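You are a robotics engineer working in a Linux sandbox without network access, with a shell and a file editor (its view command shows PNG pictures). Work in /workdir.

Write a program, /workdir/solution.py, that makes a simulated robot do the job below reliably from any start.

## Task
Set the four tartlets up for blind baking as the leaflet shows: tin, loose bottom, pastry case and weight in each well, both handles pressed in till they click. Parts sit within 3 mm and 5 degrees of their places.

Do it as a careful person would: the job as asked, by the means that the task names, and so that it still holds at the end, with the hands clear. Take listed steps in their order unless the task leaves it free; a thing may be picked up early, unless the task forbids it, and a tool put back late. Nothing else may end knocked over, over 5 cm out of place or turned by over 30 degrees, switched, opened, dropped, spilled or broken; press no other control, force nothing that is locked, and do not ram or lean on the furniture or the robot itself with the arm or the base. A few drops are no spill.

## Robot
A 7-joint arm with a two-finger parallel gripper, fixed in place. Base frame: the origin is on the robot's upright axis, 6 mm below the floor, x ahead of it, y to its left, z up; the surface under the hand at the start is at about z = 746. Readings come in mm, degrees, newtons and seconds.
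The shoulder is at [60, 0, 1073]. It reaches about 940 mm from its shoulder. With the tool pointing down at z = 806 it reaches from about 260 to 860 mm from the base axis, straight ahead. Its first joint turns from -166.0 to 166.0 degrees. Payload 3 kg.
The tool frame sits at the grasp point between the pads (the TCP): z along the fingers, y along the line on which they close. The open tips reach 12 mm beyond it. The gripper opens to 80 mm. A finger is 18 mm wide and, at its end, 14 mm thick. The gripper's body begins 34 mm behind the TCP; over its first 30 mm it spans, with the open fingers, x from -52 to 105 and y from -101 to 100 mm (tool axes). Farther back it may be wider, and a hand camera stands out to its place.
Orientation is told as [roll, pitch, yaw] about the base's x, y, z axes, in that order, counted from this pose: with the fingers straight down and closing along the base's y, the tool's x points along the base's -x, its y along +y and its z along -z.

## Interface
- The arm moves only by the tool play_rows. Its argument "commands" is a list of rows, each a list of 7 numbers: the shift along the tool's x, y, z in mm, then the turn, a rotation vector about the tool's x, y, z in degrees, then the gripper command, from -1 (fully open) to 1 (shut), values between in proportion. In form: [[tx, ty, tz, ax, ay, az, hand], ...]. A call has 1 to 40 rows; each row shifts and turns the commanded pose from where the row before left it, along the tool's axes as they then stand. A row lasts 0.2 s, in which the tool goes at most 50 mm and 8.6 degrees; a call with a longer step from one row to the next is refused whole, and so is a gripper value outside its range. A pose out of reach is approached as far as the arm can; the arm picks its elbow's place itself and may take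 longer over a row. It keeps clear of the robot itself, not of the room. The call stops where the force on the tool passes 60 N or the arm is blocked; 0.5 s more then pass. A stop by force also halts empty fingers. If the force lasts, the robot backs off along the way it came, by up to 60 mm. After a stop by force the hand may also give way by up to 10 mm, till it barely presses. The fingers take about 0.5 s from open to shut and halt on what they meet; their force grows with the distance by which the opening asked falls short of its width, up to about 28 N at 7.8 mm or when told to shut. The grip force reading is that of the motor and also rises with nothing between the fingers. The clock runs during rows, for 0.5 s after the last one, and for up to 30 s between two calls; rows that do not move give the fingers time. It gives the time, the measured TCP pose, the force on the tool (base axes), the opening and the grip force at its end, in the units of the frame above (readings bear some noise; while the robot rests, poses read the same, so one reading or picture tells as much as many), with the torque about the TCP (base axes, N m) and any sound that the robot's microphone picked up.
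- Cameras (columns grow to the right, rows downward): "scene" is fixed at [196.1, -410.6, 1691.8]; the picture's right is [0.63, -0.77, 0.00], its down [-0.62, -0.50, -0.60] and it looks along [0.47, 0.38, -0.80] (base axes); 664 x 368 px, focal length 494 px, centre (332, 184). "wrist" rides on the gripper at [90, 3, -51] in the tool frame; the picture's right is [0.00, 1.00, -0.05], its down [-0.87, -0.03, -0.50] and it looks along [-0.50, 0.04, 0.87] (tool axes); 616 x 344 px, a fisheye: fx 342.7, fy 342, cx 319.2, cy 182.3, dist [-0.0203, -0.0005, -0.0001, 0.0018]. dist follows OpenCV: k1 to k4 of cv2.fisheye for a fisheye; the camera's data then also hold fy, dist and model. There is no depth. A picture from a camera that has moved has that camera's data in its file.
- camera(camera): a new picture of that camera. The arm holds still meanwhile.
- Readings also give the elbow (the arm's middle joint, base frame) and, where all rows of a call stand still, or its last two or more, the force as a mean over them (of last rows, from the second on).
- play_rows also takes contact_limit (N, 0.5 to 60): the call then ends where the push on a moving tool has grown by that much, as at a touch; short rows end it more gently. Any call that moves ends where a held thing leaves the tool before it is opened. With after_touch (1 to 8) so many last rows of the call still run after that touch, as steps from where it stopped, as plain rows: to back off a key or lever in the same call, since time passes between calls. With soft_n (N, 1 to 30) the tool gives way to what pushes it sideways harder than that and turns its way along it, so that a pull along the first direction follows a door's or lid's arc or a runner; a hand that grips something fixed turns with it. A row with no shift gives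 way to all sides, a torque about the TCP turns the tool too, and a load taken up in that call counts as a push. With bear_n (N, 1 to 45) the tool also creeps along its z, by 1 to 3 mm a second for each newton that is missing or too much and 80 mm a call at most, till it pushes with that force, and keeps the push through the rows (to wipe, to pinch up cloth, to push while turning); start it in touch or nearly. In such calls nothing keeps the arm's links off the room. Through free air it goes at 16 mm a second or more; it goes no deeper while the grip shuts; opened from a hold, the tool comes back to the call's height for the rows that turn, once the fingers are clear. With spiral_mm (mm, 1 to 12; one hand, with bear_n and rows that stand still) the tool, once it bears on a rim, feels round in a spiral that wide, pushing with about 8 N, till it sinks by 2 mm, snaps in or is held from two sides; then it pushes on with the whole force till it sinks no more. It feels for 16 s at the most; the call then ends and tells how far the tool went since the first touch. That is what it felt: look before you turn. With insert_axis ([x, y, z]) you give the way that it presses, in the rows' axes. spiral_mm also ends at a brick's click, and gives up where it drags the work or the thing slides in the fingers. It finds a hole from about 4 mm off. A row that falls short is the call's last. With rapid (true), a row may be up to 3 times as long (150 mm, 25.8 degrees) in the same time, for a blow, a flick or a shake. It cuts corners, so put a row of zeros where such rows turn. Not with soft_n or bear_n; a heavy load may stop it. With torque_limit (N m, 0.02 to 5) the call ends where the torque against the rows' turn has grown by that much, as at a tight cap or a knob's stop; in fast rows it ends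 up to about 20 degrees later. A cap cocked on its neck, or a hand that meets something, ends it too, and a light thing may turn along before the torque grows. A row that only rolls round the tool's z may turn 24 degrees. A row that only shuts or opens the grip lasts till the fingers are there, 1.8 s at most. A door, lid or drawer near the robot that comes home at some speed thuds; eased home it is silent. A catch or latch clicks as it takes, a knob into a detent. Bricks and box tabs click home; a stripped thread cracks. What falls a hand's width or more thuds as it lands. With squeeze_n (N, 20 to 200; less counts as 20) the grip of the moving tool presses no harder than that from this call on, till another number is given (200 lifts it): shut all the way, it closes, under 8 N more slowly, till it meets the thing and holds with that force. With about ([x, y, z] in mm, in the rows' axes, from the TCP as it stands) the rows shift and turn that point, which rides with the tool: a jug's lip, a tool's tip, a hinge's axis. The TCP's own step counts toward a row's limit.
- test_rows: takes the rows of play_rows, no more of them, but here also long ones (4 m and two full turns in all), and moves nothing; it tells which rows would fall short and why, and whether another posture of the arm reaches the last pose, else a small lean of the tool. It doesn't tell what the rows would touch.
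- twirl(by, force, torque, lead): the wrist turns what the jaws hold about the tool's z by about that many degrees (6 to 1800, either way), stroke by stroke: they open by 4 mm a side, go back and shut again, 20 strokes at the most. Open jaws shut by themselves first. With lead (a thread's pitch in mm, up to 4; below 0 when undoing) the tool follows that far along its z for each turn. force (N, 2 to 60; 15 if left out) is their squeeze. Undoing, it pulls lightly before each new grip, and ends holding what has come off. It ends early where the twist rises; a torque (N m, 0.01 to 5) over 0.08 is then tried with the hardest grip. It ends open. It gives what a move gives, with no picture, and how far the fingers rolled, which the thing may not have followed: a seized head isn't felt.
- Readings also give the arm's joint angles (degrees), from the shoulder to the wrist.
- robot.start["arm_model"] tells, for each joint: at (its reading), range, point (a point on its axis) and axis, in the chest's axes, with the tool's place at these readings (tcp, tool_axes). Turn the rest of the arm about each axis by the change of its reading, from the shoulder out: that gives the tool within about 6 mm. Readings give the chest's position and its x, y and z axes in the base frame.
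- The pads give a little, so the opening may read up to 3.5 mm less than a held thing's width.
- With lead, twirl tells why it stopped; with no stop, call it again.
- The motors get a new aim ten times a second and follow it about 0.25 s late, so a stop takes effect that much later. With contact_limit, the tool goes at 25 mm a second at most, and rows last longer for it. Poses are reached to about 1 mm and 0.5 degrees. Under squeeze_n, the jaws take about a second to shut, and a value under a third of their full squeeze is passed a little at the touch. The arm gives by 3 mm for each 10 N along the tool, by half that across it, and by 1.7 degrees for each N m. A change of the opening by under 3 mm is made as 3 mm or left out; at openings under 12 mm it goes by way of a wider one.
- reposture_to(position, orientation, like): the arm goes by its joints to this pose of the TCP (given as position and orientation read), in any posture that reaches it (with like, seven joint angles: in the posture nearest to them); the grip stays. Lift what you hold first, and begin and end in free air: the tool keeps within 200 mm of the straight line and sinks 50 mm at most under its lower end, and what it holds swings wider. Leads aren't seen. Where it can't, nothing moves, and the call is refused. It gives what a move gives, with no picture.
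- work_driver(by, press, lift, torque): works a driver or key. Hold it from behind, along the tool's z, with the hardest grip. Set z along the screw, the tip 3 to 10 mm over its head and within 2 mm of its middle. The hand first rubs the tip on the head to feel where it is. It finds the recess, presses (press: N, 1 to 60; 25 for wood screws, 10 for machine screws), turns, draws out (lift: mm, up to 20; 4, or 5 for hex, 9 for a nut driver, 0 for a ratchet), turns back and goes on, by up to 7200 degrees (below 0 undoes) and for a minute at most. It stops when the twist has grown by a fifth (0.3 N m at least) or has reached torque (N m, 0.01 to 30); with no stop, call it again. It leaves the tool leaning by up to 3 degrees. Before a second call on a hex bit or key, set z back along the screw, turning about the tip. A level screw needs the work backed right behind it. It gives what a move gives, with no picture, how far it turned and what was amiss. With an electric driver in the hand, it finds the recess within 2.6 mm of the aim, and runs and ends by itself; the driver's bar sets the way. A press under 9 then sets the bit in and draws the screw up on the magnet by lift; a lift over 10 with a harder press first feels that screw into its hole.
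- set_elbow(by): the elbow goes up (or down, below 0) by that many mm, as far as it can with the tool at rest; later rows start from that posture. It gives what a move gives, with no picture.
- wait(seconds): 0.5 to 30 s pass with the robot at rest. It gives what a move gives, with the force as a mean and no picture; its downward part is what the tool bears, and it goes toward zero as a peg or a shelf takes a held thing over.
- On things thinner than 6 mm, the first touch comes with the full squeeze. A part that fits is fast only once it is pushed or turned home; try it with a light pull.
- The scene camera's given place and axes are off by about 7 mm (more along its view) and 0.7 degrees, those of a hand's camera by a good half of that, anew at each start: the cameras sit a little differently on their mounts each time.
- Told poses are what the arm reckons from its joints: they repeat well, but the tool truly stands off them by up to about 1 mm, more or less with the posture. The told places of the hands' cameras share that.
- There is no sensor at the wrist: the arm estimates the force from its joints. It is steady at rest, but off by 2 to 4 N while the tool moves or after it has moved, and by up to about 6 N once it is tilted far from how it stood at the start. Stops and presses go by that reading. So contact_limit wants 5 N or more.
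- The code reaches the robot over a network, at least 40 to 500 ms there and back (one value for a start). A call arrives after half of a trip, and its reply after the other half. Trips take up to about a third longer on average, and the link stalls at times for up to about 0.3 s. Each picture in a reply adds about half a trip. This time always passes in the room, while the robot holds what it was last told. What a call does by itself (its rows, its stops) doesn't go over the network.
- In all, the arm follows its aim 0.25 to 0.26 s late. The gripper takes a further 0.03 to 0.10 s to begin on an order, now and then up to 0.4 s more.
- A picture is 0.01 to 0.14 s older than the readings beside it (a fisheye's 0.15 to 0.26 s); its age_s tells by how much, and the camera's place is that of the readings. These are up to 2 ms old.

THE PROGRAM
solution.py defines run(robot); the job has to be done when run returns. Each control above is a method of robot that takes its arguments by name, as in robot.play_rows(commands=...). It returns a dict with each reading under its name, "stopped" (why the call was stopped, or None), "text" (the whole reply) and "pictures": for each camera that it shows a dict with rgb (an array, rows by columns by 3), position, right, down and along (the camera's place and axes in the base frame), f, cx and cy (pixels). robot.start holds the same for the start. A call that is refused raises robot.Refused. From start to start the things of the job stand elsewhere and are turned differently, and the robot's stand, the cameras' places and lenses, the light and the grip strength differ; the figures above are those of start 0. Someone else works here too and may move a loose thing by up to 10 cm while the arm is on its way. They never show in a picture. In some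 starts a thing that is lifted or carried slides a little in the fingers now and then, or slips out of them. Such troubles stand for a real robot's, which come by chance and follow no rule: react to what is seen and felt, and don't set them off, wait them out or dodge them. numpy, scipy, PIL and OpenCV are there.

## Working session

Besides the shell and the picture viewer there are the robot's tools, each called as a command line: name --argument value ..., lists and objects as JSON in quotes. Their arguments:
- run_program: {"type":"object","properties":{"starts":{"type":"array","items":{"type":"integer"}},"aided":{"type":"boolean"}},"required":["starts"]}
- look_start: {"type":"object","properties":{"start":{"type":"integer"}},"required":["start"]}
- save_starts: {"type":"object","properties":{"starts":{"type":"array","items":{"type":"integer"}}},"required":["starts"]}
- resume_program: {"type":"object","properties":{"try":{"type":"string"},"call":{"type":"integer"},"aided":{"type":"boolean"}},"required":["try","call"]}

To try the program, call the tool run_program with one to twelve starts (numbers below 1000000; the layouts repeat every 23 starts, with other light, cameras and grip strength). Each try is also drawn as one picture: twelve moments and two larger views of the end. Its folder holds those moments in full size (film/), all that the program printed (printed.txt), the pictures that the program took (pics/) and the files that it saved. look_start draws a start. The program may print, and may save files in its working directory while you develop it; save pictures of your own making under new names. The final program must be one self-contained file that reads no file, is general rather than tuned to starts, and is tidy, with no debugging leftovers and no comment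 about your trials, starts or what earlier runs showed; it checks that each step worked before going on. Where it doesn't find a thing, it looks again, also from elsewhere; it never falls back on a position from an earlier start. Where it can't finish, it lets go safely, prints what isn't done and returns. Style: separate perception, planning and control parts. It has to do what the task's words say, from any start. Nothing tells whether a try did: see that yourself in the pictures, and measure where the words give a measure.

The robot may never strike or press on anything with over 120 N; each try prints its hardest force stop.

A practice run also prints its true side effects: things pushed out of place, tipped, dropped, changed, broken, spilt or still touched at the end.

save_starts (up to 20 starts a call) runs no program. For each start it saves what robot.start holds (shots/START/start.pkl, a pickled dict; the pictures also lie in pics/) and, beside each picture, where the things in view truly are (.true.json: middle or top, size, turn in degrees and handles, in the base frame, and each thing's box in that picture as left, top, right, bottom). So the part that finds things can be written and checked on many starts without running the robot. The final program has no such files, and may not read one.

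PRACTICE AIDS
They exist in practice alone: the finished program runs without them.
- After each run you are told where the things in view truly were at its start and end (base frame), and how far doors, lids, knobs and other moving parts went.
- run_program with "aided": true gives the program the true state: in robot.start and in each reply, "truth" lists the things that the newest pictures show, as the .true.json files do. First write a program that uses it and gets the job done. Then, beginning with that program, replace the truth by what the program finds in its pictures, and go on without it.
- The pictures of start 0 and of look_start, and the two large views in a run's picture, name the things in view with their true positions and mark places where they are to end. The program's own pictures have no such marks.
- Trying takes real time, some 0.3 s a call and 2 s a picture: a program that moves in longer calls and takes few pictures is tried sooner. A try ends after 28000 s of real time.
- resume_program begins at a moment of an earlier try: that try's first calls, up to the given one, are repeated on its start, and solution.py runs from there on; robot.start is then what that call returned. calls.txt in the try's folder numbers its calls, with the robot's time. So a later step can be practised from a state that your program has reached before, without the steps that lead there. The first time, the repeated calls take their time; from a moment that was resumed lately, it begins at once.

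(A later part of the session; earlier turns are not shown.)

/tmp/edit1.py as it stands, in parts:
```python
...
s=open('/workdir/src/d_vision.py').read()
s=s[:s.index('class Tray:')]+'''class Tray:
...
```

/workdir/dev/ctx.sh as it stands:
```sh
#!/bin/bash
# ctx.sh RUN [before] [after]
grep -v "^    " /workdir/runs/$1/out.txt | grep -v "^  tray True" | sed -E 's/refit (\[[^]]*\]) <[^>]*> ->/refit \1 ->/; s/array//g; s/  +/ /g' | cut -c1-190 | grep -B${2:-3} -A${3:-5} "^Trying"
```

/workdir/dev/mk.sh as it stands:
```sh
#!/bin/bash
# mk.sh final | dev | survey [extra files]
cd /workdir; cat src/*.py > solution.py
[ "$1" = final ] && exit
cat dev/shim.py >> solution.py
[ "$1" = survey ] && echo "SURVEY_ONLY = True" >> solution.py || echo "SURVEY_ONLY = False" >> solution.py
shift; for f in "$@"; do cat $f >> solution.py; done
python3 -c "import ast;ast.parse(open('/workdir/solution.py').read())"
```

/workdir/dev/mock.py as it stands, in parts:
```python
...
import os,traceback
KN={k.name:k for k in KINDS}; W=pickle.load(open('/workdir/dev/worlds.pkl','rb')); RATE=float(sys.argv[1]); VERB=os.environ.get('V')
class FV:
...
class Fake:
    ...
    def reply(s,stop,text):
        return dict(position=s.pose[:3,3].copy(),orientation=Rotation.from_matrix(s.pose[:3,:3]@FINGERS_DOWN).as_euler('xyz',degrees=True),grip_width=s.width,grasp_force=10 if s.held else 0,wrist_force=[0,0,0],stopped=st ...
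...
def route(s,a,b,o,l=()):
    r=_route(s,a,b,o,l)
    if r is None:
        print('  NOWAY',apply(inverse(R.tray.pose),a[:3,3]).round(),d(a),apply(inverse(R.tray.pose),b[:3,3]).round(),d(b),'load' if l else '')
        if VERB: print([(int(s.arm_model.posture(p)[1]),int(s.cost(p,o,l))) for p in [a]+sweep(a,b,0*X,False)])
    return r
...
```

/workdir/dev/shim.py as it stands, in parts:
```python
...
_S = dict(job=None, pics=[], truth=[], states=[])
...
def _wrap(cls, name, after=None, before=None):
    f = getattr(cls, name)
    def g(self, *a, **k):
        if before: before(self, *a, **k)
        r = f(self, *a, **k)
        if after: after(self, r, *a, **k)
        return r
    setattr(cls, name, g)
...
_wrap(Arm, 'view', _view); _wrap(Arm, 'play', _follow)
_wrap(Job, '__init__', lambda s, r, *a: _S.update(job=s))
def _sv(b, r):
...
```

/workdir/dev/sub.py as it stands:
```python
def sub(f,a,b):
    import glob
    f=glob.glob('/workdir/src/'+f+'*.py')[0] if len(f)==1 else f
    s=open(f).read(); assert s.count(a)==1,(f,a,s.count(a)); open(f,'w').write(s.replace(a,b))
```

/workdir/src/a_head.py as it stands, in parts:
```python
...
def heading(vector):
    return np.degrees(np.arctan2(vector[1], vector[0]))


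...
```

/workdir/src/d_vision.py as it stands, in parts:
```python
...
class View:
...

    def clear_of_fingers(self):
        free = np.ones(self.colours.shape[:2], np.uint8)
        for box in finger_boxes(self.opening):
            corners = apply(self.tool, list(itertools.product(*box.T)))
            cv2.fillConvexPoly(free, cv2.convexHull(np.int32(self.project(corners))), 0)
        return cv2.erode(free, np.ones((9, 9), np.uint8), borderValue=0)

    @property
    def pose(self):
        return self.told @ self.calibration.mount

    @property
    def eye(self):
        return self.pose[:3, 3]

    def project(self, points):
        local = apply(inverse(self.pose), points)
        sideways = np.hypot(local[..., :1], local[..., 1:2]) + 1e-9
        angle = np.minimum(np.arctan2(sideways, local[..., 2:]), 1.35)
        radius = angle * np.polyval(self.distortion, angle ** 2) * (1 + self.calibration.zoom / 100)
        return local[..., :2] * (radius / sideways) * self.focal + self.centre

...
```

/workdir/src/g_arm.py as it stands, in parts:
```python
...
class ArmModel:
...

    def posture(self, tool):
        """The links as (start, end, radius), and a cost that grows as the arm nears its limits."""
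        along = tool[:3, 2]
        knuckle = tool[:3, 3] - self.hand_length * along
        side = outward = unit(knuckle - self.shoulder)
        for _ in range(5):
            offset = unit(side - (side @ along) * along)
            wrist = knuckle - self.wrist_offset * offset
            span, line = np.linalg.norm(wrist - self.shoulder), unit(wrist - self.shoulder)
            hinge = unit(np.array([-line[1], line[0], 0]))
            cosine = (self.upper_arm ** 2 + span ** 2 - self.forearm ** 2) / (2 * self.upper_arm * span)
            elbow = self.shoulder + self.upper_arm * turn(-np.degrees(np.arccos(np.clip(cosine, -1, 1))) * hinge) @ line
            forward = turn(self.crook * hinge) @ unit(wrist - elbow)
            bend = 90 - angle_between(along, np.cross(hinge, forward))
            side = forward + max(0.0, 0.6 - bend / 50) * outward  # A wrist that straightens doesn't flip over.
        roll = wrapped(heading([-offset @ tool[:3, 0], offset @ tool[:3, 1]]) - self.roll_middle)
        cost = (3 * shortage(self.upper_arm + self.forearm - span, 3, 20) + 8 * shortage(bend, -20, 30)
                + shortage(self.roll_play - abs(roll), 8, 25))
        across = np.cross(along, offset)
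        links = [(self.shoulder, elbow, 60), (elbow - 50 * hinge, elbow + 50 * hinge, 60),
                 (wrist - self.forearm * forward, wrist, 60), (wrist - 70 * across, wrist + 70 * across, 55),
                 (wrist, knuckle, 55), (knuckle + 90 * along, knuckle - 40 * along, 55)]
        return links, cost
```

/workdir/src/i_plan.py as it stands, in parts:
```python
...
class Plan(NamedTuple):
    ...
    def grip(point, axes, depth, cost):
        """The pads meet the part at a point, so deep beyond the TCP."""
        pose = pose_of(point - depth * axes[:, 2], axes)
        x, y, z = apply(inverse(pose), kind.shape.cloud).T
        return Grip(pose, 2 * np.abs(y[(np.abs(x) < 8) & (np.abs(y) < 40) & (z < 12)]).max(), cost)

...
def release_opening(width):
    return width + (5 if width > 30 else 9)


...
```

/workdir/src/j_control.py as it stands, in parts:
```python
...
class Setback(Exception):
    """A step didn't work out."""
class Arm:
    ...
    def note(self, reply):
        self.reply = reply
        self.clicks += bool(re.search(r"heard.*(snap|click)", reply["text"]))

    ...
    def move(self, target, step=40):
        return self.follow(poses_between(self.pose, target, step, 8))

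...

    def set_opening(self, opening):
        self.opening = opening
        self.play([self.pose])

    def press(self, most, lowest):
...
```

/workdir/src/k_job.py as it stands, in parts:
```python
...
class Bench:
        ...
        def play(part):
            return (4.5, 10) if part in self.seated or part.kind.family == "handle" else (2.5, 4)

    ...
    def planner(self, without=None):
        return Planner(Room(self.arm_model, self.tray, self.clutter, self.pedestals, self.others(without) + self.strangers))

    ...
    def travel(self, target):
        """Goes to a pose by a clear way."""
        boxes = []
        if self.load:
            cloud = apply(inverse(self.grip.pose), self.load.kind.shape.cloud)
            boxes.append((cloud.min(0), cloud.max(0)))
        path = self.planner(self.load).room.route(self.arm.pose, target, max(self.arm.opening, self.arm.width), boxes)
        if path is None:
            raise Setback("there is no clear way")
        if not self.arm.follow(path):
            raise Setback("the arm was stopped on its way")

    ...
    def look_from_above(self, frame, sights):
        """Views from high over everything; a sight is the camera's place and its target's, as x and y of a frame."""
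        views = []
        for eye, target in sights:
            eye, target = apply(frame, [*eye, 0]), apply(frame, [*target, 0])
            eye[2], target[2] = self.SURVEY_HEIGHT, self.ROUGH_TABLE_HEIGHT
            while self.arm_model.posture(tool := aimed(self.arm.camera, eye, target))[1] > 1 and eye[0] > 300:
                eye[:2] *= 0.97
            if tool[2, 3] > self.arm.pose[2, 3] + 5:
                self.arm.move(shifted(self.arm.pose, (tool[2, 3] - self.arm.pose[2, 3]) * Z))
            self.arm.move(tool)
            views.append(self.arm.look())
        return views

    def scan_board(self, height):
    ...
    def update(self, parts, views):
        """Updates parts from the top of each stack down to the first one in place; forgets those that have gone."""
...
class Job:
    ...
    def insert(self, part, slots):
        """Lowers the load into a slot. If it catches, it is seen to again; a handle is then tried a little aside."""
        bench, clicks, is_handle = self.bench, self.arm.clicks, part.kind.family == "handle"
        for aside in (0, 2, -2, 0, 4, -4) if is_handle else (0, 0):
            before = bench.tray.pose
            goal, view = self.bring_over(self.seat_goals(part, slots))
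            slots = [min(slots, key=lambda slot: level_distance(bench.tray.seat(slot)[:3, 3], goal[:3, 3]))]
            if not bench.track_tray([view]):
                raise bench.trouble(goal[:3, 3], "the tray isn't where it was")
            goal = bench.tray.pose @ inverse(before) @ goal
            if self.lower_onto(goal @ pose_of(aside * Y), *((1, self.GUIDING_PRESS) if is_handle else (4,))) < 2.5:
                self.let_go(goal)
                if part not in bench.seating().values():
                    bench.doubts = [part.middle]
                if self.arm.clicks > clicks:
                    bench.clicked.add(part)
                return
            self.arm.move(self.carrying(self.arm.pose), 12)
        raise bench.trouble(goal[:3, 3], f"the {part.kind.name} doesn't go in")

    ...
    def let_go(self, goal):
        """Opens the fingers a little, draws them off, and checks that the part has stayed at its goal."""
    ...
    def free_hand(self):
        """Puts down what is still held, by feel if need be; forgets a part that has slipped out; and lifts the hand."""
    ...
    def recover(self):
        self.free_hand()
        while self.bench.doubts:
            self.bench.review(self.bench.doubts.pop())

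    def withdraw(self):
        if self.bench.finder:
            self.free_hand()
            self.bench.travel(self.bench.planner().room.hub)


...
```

```bash
cd /workdir && cat dev/sub.py && python3 - <<'E'
import sys; sys.path.insert(0,'/workdir/dev')
from sub import sub
sub('j','''    @property
    def camera(self):''','''    @property
    def winding(self):
        """How far the upper arm is turned about itself."""
        return abs(self.reply["joint angles"][2])

    @property
    def camera(self):''')
sub('j','''    def set_opening(self, opening):
        self.opening = opening
        self.play([self.pose])
''','''    def unwind(self):
        """Takes up the same pose with the elbow over the line from shoulder to wrist. The hand has to be in free air."""
        position, orientation, (*_, elbow, _, wrist, roll) = map(self.reply.get, ("position", "orientation", "joint angles"))
        like = [float(heading(position)), 20, 0, elbow, 0, wrist, roll]
        with contextlib.suppress(self.robot.Refused):
            self.note(self.robot.reposture_to(position=position, orientation=orientation, like=like))

    def raise_elbow(self, top):
        """Brings the elbow back to its highest place if it has strayed far from there."""
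        if np.linalg.norm(top - self.reply["elbow"]) > 90:
            with contextlib.suppress(self.robot.Refused):
                self.note(self.robot.set_elbow(by=float(abs(top[2] - self.reply["elbow"][2]))))

    def set_opening(self, opening):
        self.opening = opening
        self.play([self.pose])

    def shed(self, width):
        """Lets a thin part drop. It may cling to a pad, so it is pinched and freed until the fingers meet nothing."""
        for _ in range(20):
            self.set_opening(release_opening(width))
            self.set_opening(width - 10)
            if self.width < width - 6:
                return
        raise Setback("a part clings to a finger")
''')
sub('k','''        path = self.planner(self.load).room.route(''','''        else:
            self.arm.raise_elbow(self.arm_model.elbow(self.arm.pose))
        path = self.planner(self.load).room.route(''')
sub('k','''            self.arm.move(tool)
            views.append''','''            self.arm.move(tool)
            if self.arm.winding > 30:
                self.arm.unwind()
            views.append''')
sub('k','''< 2.5:
                self.let_go(goal)''','''< 2.5:
                if part.kind.family == "bottom":
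                    self.arm.shed(bench.grip.width)
                self.let_go(goal)''')
sub('k','''        self.free_hand()
        while self.bench.doubts:''','''        self.free_hand()
        if self.arm.winding > 85:
            self.withdraw()
            self.arm.unwind()
        while self.bench.doubts:''')
sub('g','''    def posture(self, tool):''','''    def elbow(self, tool):
        upper_arm, *_ = self.posture(tool)[0]
        return upper_arm[1]

    def posture(self, tool):''')
E
cat dev/mock.py | cut -c1-220; dev/ctx.sh 017_start155 12 3 | cut -c1-200 | head -90
```

```text
def sub(f,a,b):
    import glob
    f=glob.glob('/workdir/src/'+f+'*.py')[0] if len(f)==1 else f
    s=open(f).read(); assert s.count(a)==1,(f,a,s.count(a)); open(f,'w').write(s.replace(a,b))
# mock.py FAULT_RATE starts...: runs the job logic against a kinematic fake with perfect perception
from ds import *
import os,traceback
KN={k.name:k for k in KINDS}; W=pickle.load(open('/workdir/dev/worlds.pkl','rb')); RATE=float(sys.argv[1]); VERB=os.environ.get('V')
class FV:
    def __init__(s,tool): s.tool=tool; s.eye=(tool@R.w['camera'])[:3,3]
    def shows(s,p,h=()): return np.ones(len(p),bool)
class Fake:
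    class Refused(Exception): pass
    def __init__(s,w,seed):
        s.w=w; s.tray=Tray(*w['tray'],1); s.parts=[Thing(KN[n],p) for n,p in w['parts']]; s.pose=s.tray.pose@pose_of([-90,0,230],FINGERS_DOWN); s.width=80; s.held=None; s.t=0; s.rng=np.random.default_rng(seed); s.clicked
        s.peds=[p.pose[:3,3] for p in s.parts if p.kind.family=='bottom']; s.start={**w['start'],**s.reply(None,'')}
    def reply(s,stop,text):
        return dict(position=s.pose[:3,3].copy(),orientation=Rotation.from_matrix(s.pose[:3,:3]@FINGERS_DOWN).as_euler('xyz',degrees=True),grip_width=s.width,grasp_force=10 if s.held else 0,wrist_force=[0,0,0],stopped=st
    def land(s,p):
        for sl in s.tray.slots:
            if sl.kind is p.kind and level_distance(s.tray.seat(sl)[:3,3],p.middle)<5: p.pose=p.nearest_like(s.tray.seat(sl)); return
        up=p.pose[:3,1]*np.sign(p.pose[2,1]) if p.kind.family=='handle' else p.pose[:3,2]
        p.pose=s.tray.resting_pose(p.kind.shape,turn(swing(up,Z))@p.pose[:3,:3],p.middle,12*any(level_distance(q,p.middle)<9 for q in s.peds))
    def play_rows(s,commands,**o):
        assert 1<=len(commands)<=40; text=''; s.t+=.9; s.calls+=1
        for i,r in enumerate(commands):
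            assert np.linalg.norm(r[:3])<=50 and np.linalg.norm(r[3:6])<=8.6 and np.isfinite(r).all(),r
            s.pose=s.pose@small_move(np.array(r)); s.t+=max(.2,np.linalg.norm(r[:3])/25*bool(o)); w=40*(1-r[6])
            tips=apply(s.pose,box_points(finger_boxes(s.width),2)); c=(tips[:,2]-s.tray.ground(tips)).min()
            if s.held: s.held[0].pose=s.pose@s.held[1]; cl=s.held[0].cloud; c=min(c,(cl[:,2]-s.tray.ground(cl)).min()+2.5)
            if c<0 and o: s.pose=shifted(s.pose,-c*Z); return s.reply('stopped in row 1: force','')
            if s.held and w>s.width: s.land(s.held[0]); s.held=None
            if not s.held:
                for p in s.parts:
                    x,y,z=apply(inverse(s.pose),p.cloud).T; m=(abs(x)<9)&(abs(y)<s.width/2+.1)&(z<12)&(z>-30)
                    if m.any() and 2*abs(y[m]).max()>w and s.width>3: s.held=(p,inverse(s.pose)@p.pose); w=np.ptp(y[m])
                    if p.kind.family=='handle' and s.width<1 and p not in s.clicked and ((abs(x)<9)&(abs(y)<9)&(z<10.5)).any(): s.clicked.add(p); text='heard: snap'
                    if p.kind.family=='handle' and s.width<1 and o and ((abs(x)<9)&(abs(y)<9)&(z<12)).any(): return s.reply('stopped in row 1: force',text)
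                s.width=w
            elif s.rng.random()<RATE:
                p=s.held[0]
                if s.rng.random()<.5: print('   !slip',p.kind.name,apply(inverse(s.tray.pose),p.middle).round()); s.land(p); s.held=None; s.width=w; return s.reply(f'stopped in row {i+1}: the held thing left the tool',''
                print('   !slide',p.kind.name); s.held=(p,small_move(s.rng.normal(size=6)*[2,0,1,0,10,0])@s.held[1]); p.pose=s.pose@s.held[1]
        return s.reply(None,text)
    def camera(s,camera): s.t+=.6
    def wait(s,seconds): s.t+=.7; return s.reply(None,"")
def near(t,d): 
    c=[p for p in R.parts if p.kind is t.kind and np.linalg.norm(p.middle-t.middle)<d]
    return Thing(t.kind,c[0].pose,1) if c else None
Arm.view=lambda s,r:FV(s.pose)
Finder.refit=lambda s,t,v,o:near(t,12)
Finder.in_hand=lambda s,t,v,q:near(t,15)
def _find(s,v,kinds,area,known=(),any_way=False):
    return [Thing(p.kind,p.pose,1) for p in R.parts if p.kind in kinds and all(level_distance(p.middle,k.middle)>25 for k in known) and (apply(inverse(R.tray.pose),p.middle)[:2]>area[0]).all() and (apply(inverse(R.tray.p
Finder.find=_find
Bench.track_tray=lambda s,v:True
def _survey(b):
    b.tray=Tray(*R.w['tray'],1); b.clutter=R.w['clutter']; b.finder=Finder.__new__(Finder); b.finder.tray=b.tray; b.add_found([1])
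    if RATE:
        p=[p for p in R.parts if p.kind.family!='bottom'][R.rng.integers(14)]
        for _ in range(200):
            q=Thing(p.kind,shifted(p.pose,R.rng.uniform(-70,70,3)*[1,1,0]))
            if all(level_distance(q.middle,o.middle)>70 for o in R.parts if o is not p) and np.ptp(R.tray.ground(q.cloud))==0 and not R.tray.is_under(q.middle): p.pose=q.pose; R.land(p); print('   !moved',p.kind.name); b
Bench.survey=_survey
def _init(s,robot): s.robot,s.reply,s.calibration,s.opening,s.clicks,s.told_camera=robot,robot.start,Calibration(),80,0,robot.w['camera']
Arm.__init__=_init
def d(p): l,t=lean_and_twist(inverse(R.tray.pose)@p); return '(lean %.0f tw %.0f)'%(np.linalg.norm(l),t)
_plan=Job.plan
def plan(s,p,sl):
    t=time.time()
    try: r=_plan(s,p,sl)
    except Setback: print('  NOPLAN',p.kind.name,apply(inverse(R.tray.pose),p.middle).round(),'%.1fs'%(time.time()-t)); raise
    if VERB or r[0].cost>14 or (not r[1] and p.kind.family!='handle') or time.time()-t>6: print('  ',p.kind.name,apply(inverse(R.tray.pose),p.middle).round(),'direct' if r[1] else 'PARK','%.1f'%r[0].cost,d(r[0].pick),'sp
    return r
Job.plan=plan
_route=Room.route
def route(s,a,b,o,l=()):
    r=_route(s,a,b,o,l)
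    if r is None:
        print('  NOWAY',apply(inverse(R.tray.pose),a[:3,3]).round(),d(a),apply(inverse(R.tray.pose),b[:3,3]).round(),d(b),'load' if l else '')
        if VERB: print([(int(s.arm_model.posture(p)[1]),int(s.cost(p,o,l))) for p in [a]+sweep(a,b,0*X,False)])
    return r
Room.route=route
if __name__=='__main__':
  for s in (list(map(int,sys.argv[2:])) or W):
    R=Fake(W[s],s+int(os.environ.get('SEED',0))); t=time.time(); print('==',s)
    try: run(R)
    except Exception: traceback.print_exc()
    print('   sim %.0f calls %d cpu %.0f'%(R.t,R.calls,time.time()-t),flush=True)
 plan direct cost 5.0 w40.9 o56 pick [-112. 174.6 14.2] lean 10 tw 138
 refit [49] -> <round bottom [-113.1 176. 6.3] tilt 0.0 yaw -12.1 s0.98> ERR [-0.7 0.1 0.5] tilt 0 dyaw 0 
 inhand 50 <round bottom [39. 39.9 44.6] tilt 0.2 yaw 120.2 s0.90> (([ 0.4, 0. , -0. ]), ([-0.2, -0. , 0.1])) ERR [ 0.5 -0.1 -0.1] tilt 0 dyaw -0
 refit [51] -> <round bottom [39.6 37.5 3.1] tilt 0.0 yaw 119.4 s1.12> ERR [-0.4 0.6 0.4] tilt 0 dyaw 0 
PART <round bottom [-110.2 265.9 6.3] tilt 0.0 yaw -12.0 s1.15>
 plan direct cost 6.0 w40.9 o56 pick [-110.2 265.9 14.3] lean 0 tw 153
 refit [52] -> <round bottom [-109.8 266. 6.3] tilt 0.0 yaw -12.0 s0.99> ERR [-0.3 -0.2 0.6] tilt 0 dyaw 0 
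 inhand 53 <round bottom [-40.8 -38.1 43.8] tilt 0.3 yaw 149.3 s0.97> (([0.2, 0. , 0.1]), ([-0.2, -0. , 0. ])) ERR [ 0.7 -0.1 0.1] tilt 0 dyaw 0
 refit [54] -> <round bottom [-39.7 -39. 3.1] tilt 0.0 yaw 150.0 s1.12> ERR [-1. 0.2 0.4] tilt 0 dyaw -0 
PART <square case [ -17.3 -189.7 3.4] tilt 0.0 yaw 37.4 s1.31>
 plan direct cost 3.8 w52.0 o67 pick [ -17.3 -189.7 19.5] lean 0 tw 127
 refit [55] -> <square case [ -17.2 -190. 3.6] tilt 0.0 yaw 37.2 s1.22> ERR [ 0.5 -0.7 -0.1] tilt 0 dyaw 0 
Trying again: the square case slipped out.
REVIEW [ -16.6 -189.7 43. ] ()
 FIND [59, 60, 61] ['square case'] ['<square case [ -17.3 -189.7 3.6] tilt 0.0 yaw 37.2 s1.35>ERR [ 0.4 -0.5 -0.1] tilt 0 dyaw 0']
PART <square case [ -17.3 -189.7 3.6] tilt 0.0 yaw 37.2 s1.35>
 plan direct cost 3.8 w52.0 o67 pick [ -17.2 -189.7 19.7] lean 0 tw -53
 refit [62] -> <square case [ -17.2 -189.5 3.6] tilt 0.0 yaw 37.0 s1.39> ERR [ 0.5 -0.2 -0.1] tilt 0 dyaw 0 
 inhand 63 <square case [ 39.6 -38.9 42.6] tilt 0.2 yaw -89.9 s1.37> (([-0.3, 0. , 0.2]), ([0.1, 0. , 0. ])) ERR [-0.5 -0.1 -0.1] tilt 0 dyaw 0
 refit [64] -> <square case [ 39.2 -39.1 14. ] tilt 0.0 yaw -89.1 s1.36> ERR [ 0.2 -0.4 0.3] tilt 0 dyaw -0 
PART <square case [ 103. -381.6 3.5] tilt 0.0 yaw 3.9 s0.84>
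 plan PARK cost 13.6 w61.5 o76 pick [ 100.5 -379.4 18.7] lean 30 tw 139
 refit [65] -> <square case [ 103.5 -381.7 3.5] tilt 0.0 yaw 4.1 s1.28> ERR [-0.3 0. -0.1] tilt 0 dyaw 0 
 inhand 66 <square case [-136.1 0.4 42.2] tilt 0.3 yaw 45.3 s1.14> (([-0.3, -0.1, 0.4]), ([-0.1, 0. , -0.5])) ERR [ 0.5 -0.4 -0.6] tilt 0 dyaw 0
 refit [67] -> <square case [-137.1 -0.4 3.7] tilt 0.0 yaw 44.5 s1.32> ERR [-0.4 -0.4 -0.1] tilt 0 dyaw -0 
PART <square case [-137.1 -0.4 3.7] tilt 0.0 yaw 44.5 s1.32>
 plan direct cost 3.8 w52.0 o67 pick [-137.1 -0.4 19.8] lean 0 tw 45
 refit [68] -> <square case [-137.4 -0.2 3.6] tilt 0.0 yaw 44.8 s1.36> ERR [-0.7 -0.2 -0.1] tilt 0 dyaw -0 
Trying again: the square case slipped out.
REVIEW [-137. -0.4 43.3] ()
 FIND [72, 73, 74] ['square case'] ['<square case [-137.6 -0.4 3.7] tilt 0.0 yaw 44.9 s1.39>ERR [ 0.2 -0.5 -0.1] tilt 0 dyaw 0']
PART <square case [-137.6 -0.4 3.7] tilt 0.0 yaw 44.9 s1.39>
--
 refit [96, 97] -> <handle [-205.3 -138.6 2.5] tilt 90.0 yaw 55.6 s0.96> 
 inhand 98 <handle [-137.7 -1. 39.9] tilt 89.0 yaw -29.4 s0.94> (([0.3, 0.4, 0.4]), ([-0.9, -0. , -0.3])) 
 refit [99] -> <handle [-137.8 -0.5 1.4] tilt 90.0 yaw -30.1 s0.90> 
PART <handle [-137.8 -0.5 1.4] tilt 90.0 yaw -30.1 s0.90>
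 plan direct cost 12.7 w5.9 o21 pick [-169.2 15.1 9.2] lean 25 tw 60
 refit [100, 101] -> <handle [-137.5 -0.6 1.3] tilt 90.0 yaw -30.6 s1.08> 
 inhand 102 <handle [-0.5 97.8 62.4] tilt 0.2 yaw -2.8 s1.40> (([ 0.3, -0.1, 0.5]), ([-2.8, -0. , 1. ])) 
 refit [103] -> <handle [-0.4 99.6 28.4] tilt 0.0 yaw 0.1 s1.17> 
PRESS <handle [-0.4 99.6 28.4] tilt 0.0 yaw 0.1 s1.17>
PART <handle [-171.3 231.8 1.4] tilt 90.0 yaw 84.6 s1.12>
 plan PARK cost 29.1 w5.9 o21 pick [-166.3 266.5 9.4] lean 20 tw 175
 refit [104, 105] -> <handle [-171.7 232.1 1.4] tilt 90.0 yaw 84.9 s1.06> 
Trying again: the arm was stopped on its way.
REVIEW [-172.3 192.5 59.7] ()
 FIND [109, 110, 111] ['handle'] ['<handle [-172.8 225.8 1.5] tilt 90.0 yaw 82.2 s1.00>']
PART <handle [-172.8 225.8 1.5] tilt 90.0 yaw 82.2 s1.00>
 plan PARK cost 29.3 w5.9 o21 pick [-166.4 260.3 9.5] lean 20 tw 172
 refit [112, 113] -> <handle [-173.1 226.2 1.4] tilt 90.0 yaw 82.5 s1.01> 
 inhand 114 <handle [-137.5 0.2 39.2] tilt 90.0 yaw -29.4 s1.38> (([0.1, 0. , 0.2]), ([ 0.9, 0. , -0.8])) 
 refit [115] -> <handle [-136.8 0.2 1.3] tilt 90.0 yaw -30.7 s1.08> 
PART <handle [-136.8 0.2 1.3] tilt 90.0 yaw -30.7 s1.08>
 plan direct cost 17.4 w5.9 o21 pick [-168.1 16.1 9.2] lean 25 tw 59
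 refit [116, 117] -> <handle [-137.2 0.5 1.3] tilt 90.0 yaw -30.9 s1.07> 
 inhand 118 <handle [ 0.7 -98.3 60. ] tilt 0.2 yaw 177.3 s1.43> (([ 0.3, -0.1, 0.5]), ([-2.7, -0. , 1.1])) 
Trying again: there is no room to put the handle down.
 inhand 119 <handle [-139.2 2. 40.1] tilt 89.9 yaw -30.1 s1.32> (([-0. , -0.1, -0.3]), ([-0.6, 0. , -0.1])) 
 refit [120] -> <handle [-137.9 0.7 1.3] tilt 90.0 yaw -30.4 s1.00> 
PART <handle [-137.9 0.7 1.3] tilt 90.0 yaw -30.4 s1.00>
```

```bash
cd /workdir; sed -n '/pic 55$/,/REVIEW/p;/pic 105$/,/REVIEW/p;/pic 118$/,/pic 123$/p' runs/017_start155/out.txt | sed 's/  */ /g' | cut -c1-170 | grep -v '^ pic' | head -70
```

```text
 refit [55] <square case [ -17.3 -189.7 3.4] tilt 0.0 yaw 37.4 s1.31> -> <square case [ -17.2 -190. 3.6] tilt 0.0 yaw 37.2 s1.22> ERR [ 0.5 -0.7 -0.1] tilt 0 dyaw 0 
 t327 n1 [ -17.1 -189.9 44.3] lean 0 tw 127 e0.4/0.2 F[0.4, 1.2, 2.1] w67.0 g0.0 feel 
 t329 n1 [ -16.3 -190.3 19.6] lean 0 tw 127 e1.0/0.3 F[0.5, 0.5, 0.1] w67.0 g0.0 feel 
 t330 n1 [ -16.2 -190.2 20.4] lean 0 tw 127 e0.8/0.1 F[0.7, 0.3, 1.2] w46.6 g2.1 STOP row 1: the held thing left the tool; the commande 
 t332 n4 [ -16.2 -190.3 59.8] lean 0 tw 127 e0.1/0.1 F[0.7, 0.7, -0.6] w49.2 g0.0 
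 t333 n1 [ -16.2 -190.3 59.8] lean 0 tw 127 e0.0/0.0 F[0.7, 0.7, -0.6] w49.2 g0.0 
 t334 n1 [ -16.2 -190.3 59.8] lean 0 tw 127 e0.0/0.0 F[0.8, 0.6, -0.7] w49.2 g0.1 
 t334 n1 [ -16.2 -190.3 59.8] lean 0 tw 127 e0.0/0.0 F[0.8, 0.7, -0.7] w49.2 g0.2 
 t335 n1 [ -16.2 -190.3 59.8] lean 0 tw 127 e0.0/0.0 F[0.7, 0.8, -0.6] w49.2 g0.0 
Trying again: the square case slipped out.
 t336 n1 [ -16.2 -190.4 59.8] lean 0 tw 127 e0.1/0.0 F[0.7, 0.8, -0.6] w49.2 g0.1 
 t337 n1 [ -16.2 -190.3 59.8] lean 0 tw 127 e0.1/0.0 F[0.7, 0.8, -0.6] w49.2 g0.0 
 t338 n1 [ -16.2 -190.3 59.8] lean 0 tw 127 e0.0/0.0 F[0.7, 0.8, -0.6] w49.2 g0.1 
 t339 n1 [ -16.2 -190.3 59.8] lean 0 tw 127 e0.0/0.0 F[0.7, 0.8, -0.7] w49.2 g0.1 
 t340 n1 [ -16.2 -190.3 59.8] lean 0 tw 127 e0.0/0.0 F[0.7, 0.8, -0.7] w49.2 g0.1 
 t341 n1 [ -16.2 -190.4 59.8] lean 0 tw 127 e0.1/0.0 F[0.7, 0.8, -0.8] w49.2 g0.1 
 t342 n1 [ -16.2 -190.3 59.8] lean 0 tw 127 e0.1/0.0 F[0.7, 0.8, -0.7] w49.2 g0.0 
 t342 n1 [ -16.2 -190.3 59.8] lean 0 tw 127 e0.0/0.0 F[0.7, 0.8, -0.7] w49.2 g0.0 
 t344 n1 [ -16.2 -190.3 59.8] lean 0 tw 127 e0.0/0.0 F[0.7, 0.7, -0.7] w57.4 g0.0 
REVIEW [ -16.6 -189.7 43. ] ()
 refit [104, 105] <handle [-171.3 231.8 1.4] tilt 90.0 yaw 84.6 s1.12> -> <handle [-171.7 232.1 1.4] tilt 90.0 yaw 84.9 s1.06> 
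 t715 n1 [-166.3 267.3 33.9] lean 20 tw 175 e0.9/0.4 F[0.0, 2.2, 2.3] w21.1 g0.0 feel 
 t716 n1 [-167.3 266.8 14.6] lean 20 tw 175 e0.5/0.2 F[0.1, 2.8, 1.6] w21.1 g0.0 feel 
 t718 n4 [-167. 266.6 8.1] lean 20 tw 175 e2.7/0.2 F[-0.4, 2.1, 7.0] w21.1 g0.4 feel 
 t719 n1 [-166.5 266.6 8.1] lean 20 tw 175 e0.5/0.1 F[-0.4, 1.4, 9.0] w6.7 g48.3 
 t720 n4 [-166.5 266.3 44.6] lean 20 tw 175 e3.1/0.2 F[0.9, 3.0, -0.7] w6.7 g48.0 
 t723 n18 [-157.7 224.6 65.3] lean 16 tw 158 e249.6/98.3 F[0.1, 3.2, -0.1] w0.0 g36.3 q[-3,29,33,121,-10,48,-133] el82 STOP row 4: the held thing left the tool; the comma
Trying again: the arm was stopped on its way.
 t724 n1 [-157.4 224.7 65.5] lean 16 tw 158 e0.4/0.1 F[0.2, 3.2, 0.1] w15.2 g0.1 
REVIEW [-172.3 192.5 59.7] ()
 inhand 118 <handle [ 0.7 -98.3 60. ] tilt 0.2 yaw 177.3 s1.43> (array([ 0.3, -0.1, 0.5]), array([-2.7, -0. , 1.1])) 
 tray True [0.1 1.3] 0.1
Trying again: there is no room to put the handle down.
 t817 n26 [-170.4 18.1 47.4] lean 25 tw 60 e1.4/0.5 F[0.6, 3.0, 0.6] w6.7 g48.1 q[-26,21,34,142,55,12,-120] el56 
 inhand 119 <handle [-139.2 2. 40.1] tilt 89.9 yaw -30.1 s1.32> (array([-0. , -0.1, -0.3]), array([-0.6, 0. , -0.1])) 
 t820 n1 [-168.5 16.3 27.4] lean 25 tw 60 e1.0/0.2 F[-0.7, 2.3, 0.1] w6.7 g48.1 feel 
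 t821 n1 [-169.3 16.9 27. ] lean 25 tw 60 e0.2/0.2 F[-0.5, 1.7, 0.1] w6.7 g48.4 feel 
 t823 n7 [-168.9 16.4 10.9] lean 26 tw 60 e0.4/0.2 F[0.2, 1.9, -0.5] w6.7 g47.5 feel 
 t824 n1 [-168.7 16.3 11.1] lean 26 tw 60 e0.3/0.0 F[0.2, 1.8, -0.1] w14.4 g0.1 
 t825 n2 [-171.5 17.1 55.7] lean 26 tw 60 e0.8/0.1 F[-0.1, 2.3, 0.3] w14.4 g0.1 
 refit [120] <handle [-137. -0. 1.4] tilt 90.0 yaw -30.0 s1.07> -> <handle [-137.9 0.7 1.3] tilt 90.0 yaw -30.4 s1.00> 
PART <handle [-137.9 0.7 1.3] tilt 90.0 yaw -30.4 s1.00>
 plan direct cost 17.2 w5.9 o21 pick [-169.3 16.4 9.1] lean 25 tw 60
 t829 n8 [-113.2 38.2 109.2] lean 34 tw 60 e1.0/0.1 F[1.1, 3.1, 1.8] w20.4 g0.1 q[30,25,-11,114,-26,62,-35] el23 
 t833 n8 [-169.8 16.2 54.5] lean 25 tw 60 e0.7/0.3 F[0.0, 2.9, -0.5] w20.4 g0.0 q[-18,18,25,141,53,18,-117] el36 
 refit [121, 122] <handle [-137.9 0.7 1.3] tilt 90.0 yaw -30.4 s1.00> -> <handle [-137.5 0.5 1.3] tilt 90.0 yaw -30.1 s1.10> 
 t836 n1 [-168.5 16.1 34. ] lean 25 tw 60 e0.5/0.3 F[1.2, 3.1, 0.4] w20.4 g0.1 feel 
 t838 n1 [-169.5 16.2 14.1] lean 25 tw 60 e0.6/0.2 F[0.0, 1.4, 1.5] w20.4 g0.1 feel 
 t840 n4 [-168.7 15.9 8.3] lean 25 tw 60 e3.2/0.3 F[-0.6, 1.6, 2.3] w20.4 g0.1 feel STOP row 4: the force on the tool changed by as much a 
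 t841 n1 [-168.6 15.7 8.5] lean 25 tw 60 e0.3/0.5 F[-0.1, 1.2, 1.5] w6.7 g48.1 
 t842 n4 [-168.8 16.1 47.9] lean 25 tw 60 e0.6/0.1 F[-0.7, 2.2, 0.0] w6.7 g47.6 
 t848 n25 [ 35.5 -106.5 64. ] lean 65 tw -90 e1.2/0.4 F[-1.8, 1.9, -0.2] w6.7 g47.9 q[-17,70,5,51,49,95,50] el8 
```

```bash
cd /workdir && python3 - <<'E'
import sys; sys.path.insert(0,'/workdir/dev')
from sub import sub
sub('/workdir/dev/mock.py','return dict(position=',"return dict({'joint angles':[0]*7},elbow=[0,0,0],position=")
sub('/workdir/dev/mock.py','    def camera(s,camera)','    def set_elbow(s,by): return s.reply(None,"")\n    def camera(s,camera)')
sub('/workdir/dev/shim.py',"_wrap(Job, '__init__'","""for _n in ('unwind', 'raise_elbow'):
    _wrap(Arm, _n, lambda s, r, *a, _n=_n: _S['r'] is s.reply or print('  ' + _n, 't%.0f' % s.reply['t'], np.int32(_S['r']['joint angles']).tolist(), np.int32(s.reply['joint angles']).tolist(), np.subtract(s.reply['position'], _S['r']['position']), s.reply['stopped']), lambda s, *a: _S.update(r=s.reply))
_wrap(Job, '__init__'""")
E
dev/mk.sh final; cd dev; OMP_NUM_THREADS=1 timeout 500 python3 mock.py 0.002 73 | tail; cd ..; dev/mk.sh dev
```

```text
   square weight [-220.  105.   -1.] direct 27.1 (lean 20 tw -166) spare 15 8.9s
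   round weight [-213. -171.    5.] PARK 16.6 (lean 15 tw 162) spare 15 9.9s
   !slide round weight
   handle [-232.  204.   -8.] PARK 60.1 (lean 2 tw 175) spare 15 1.3s
   handle [-137.    0.    1.] direct 51.0 (lean 25 tw 30) spare 15 1.1s
   handle [-158. -299.   -0.] PARK 74.2 (lean 2 tw 115) spare 15 1.1s
   handle [-137.    0.    1.] direct 68.1 (lean 25 tw 30) spare 15 1.0s
   !slide handle
Done.
   sim 646 calls 273 cpu 51
```

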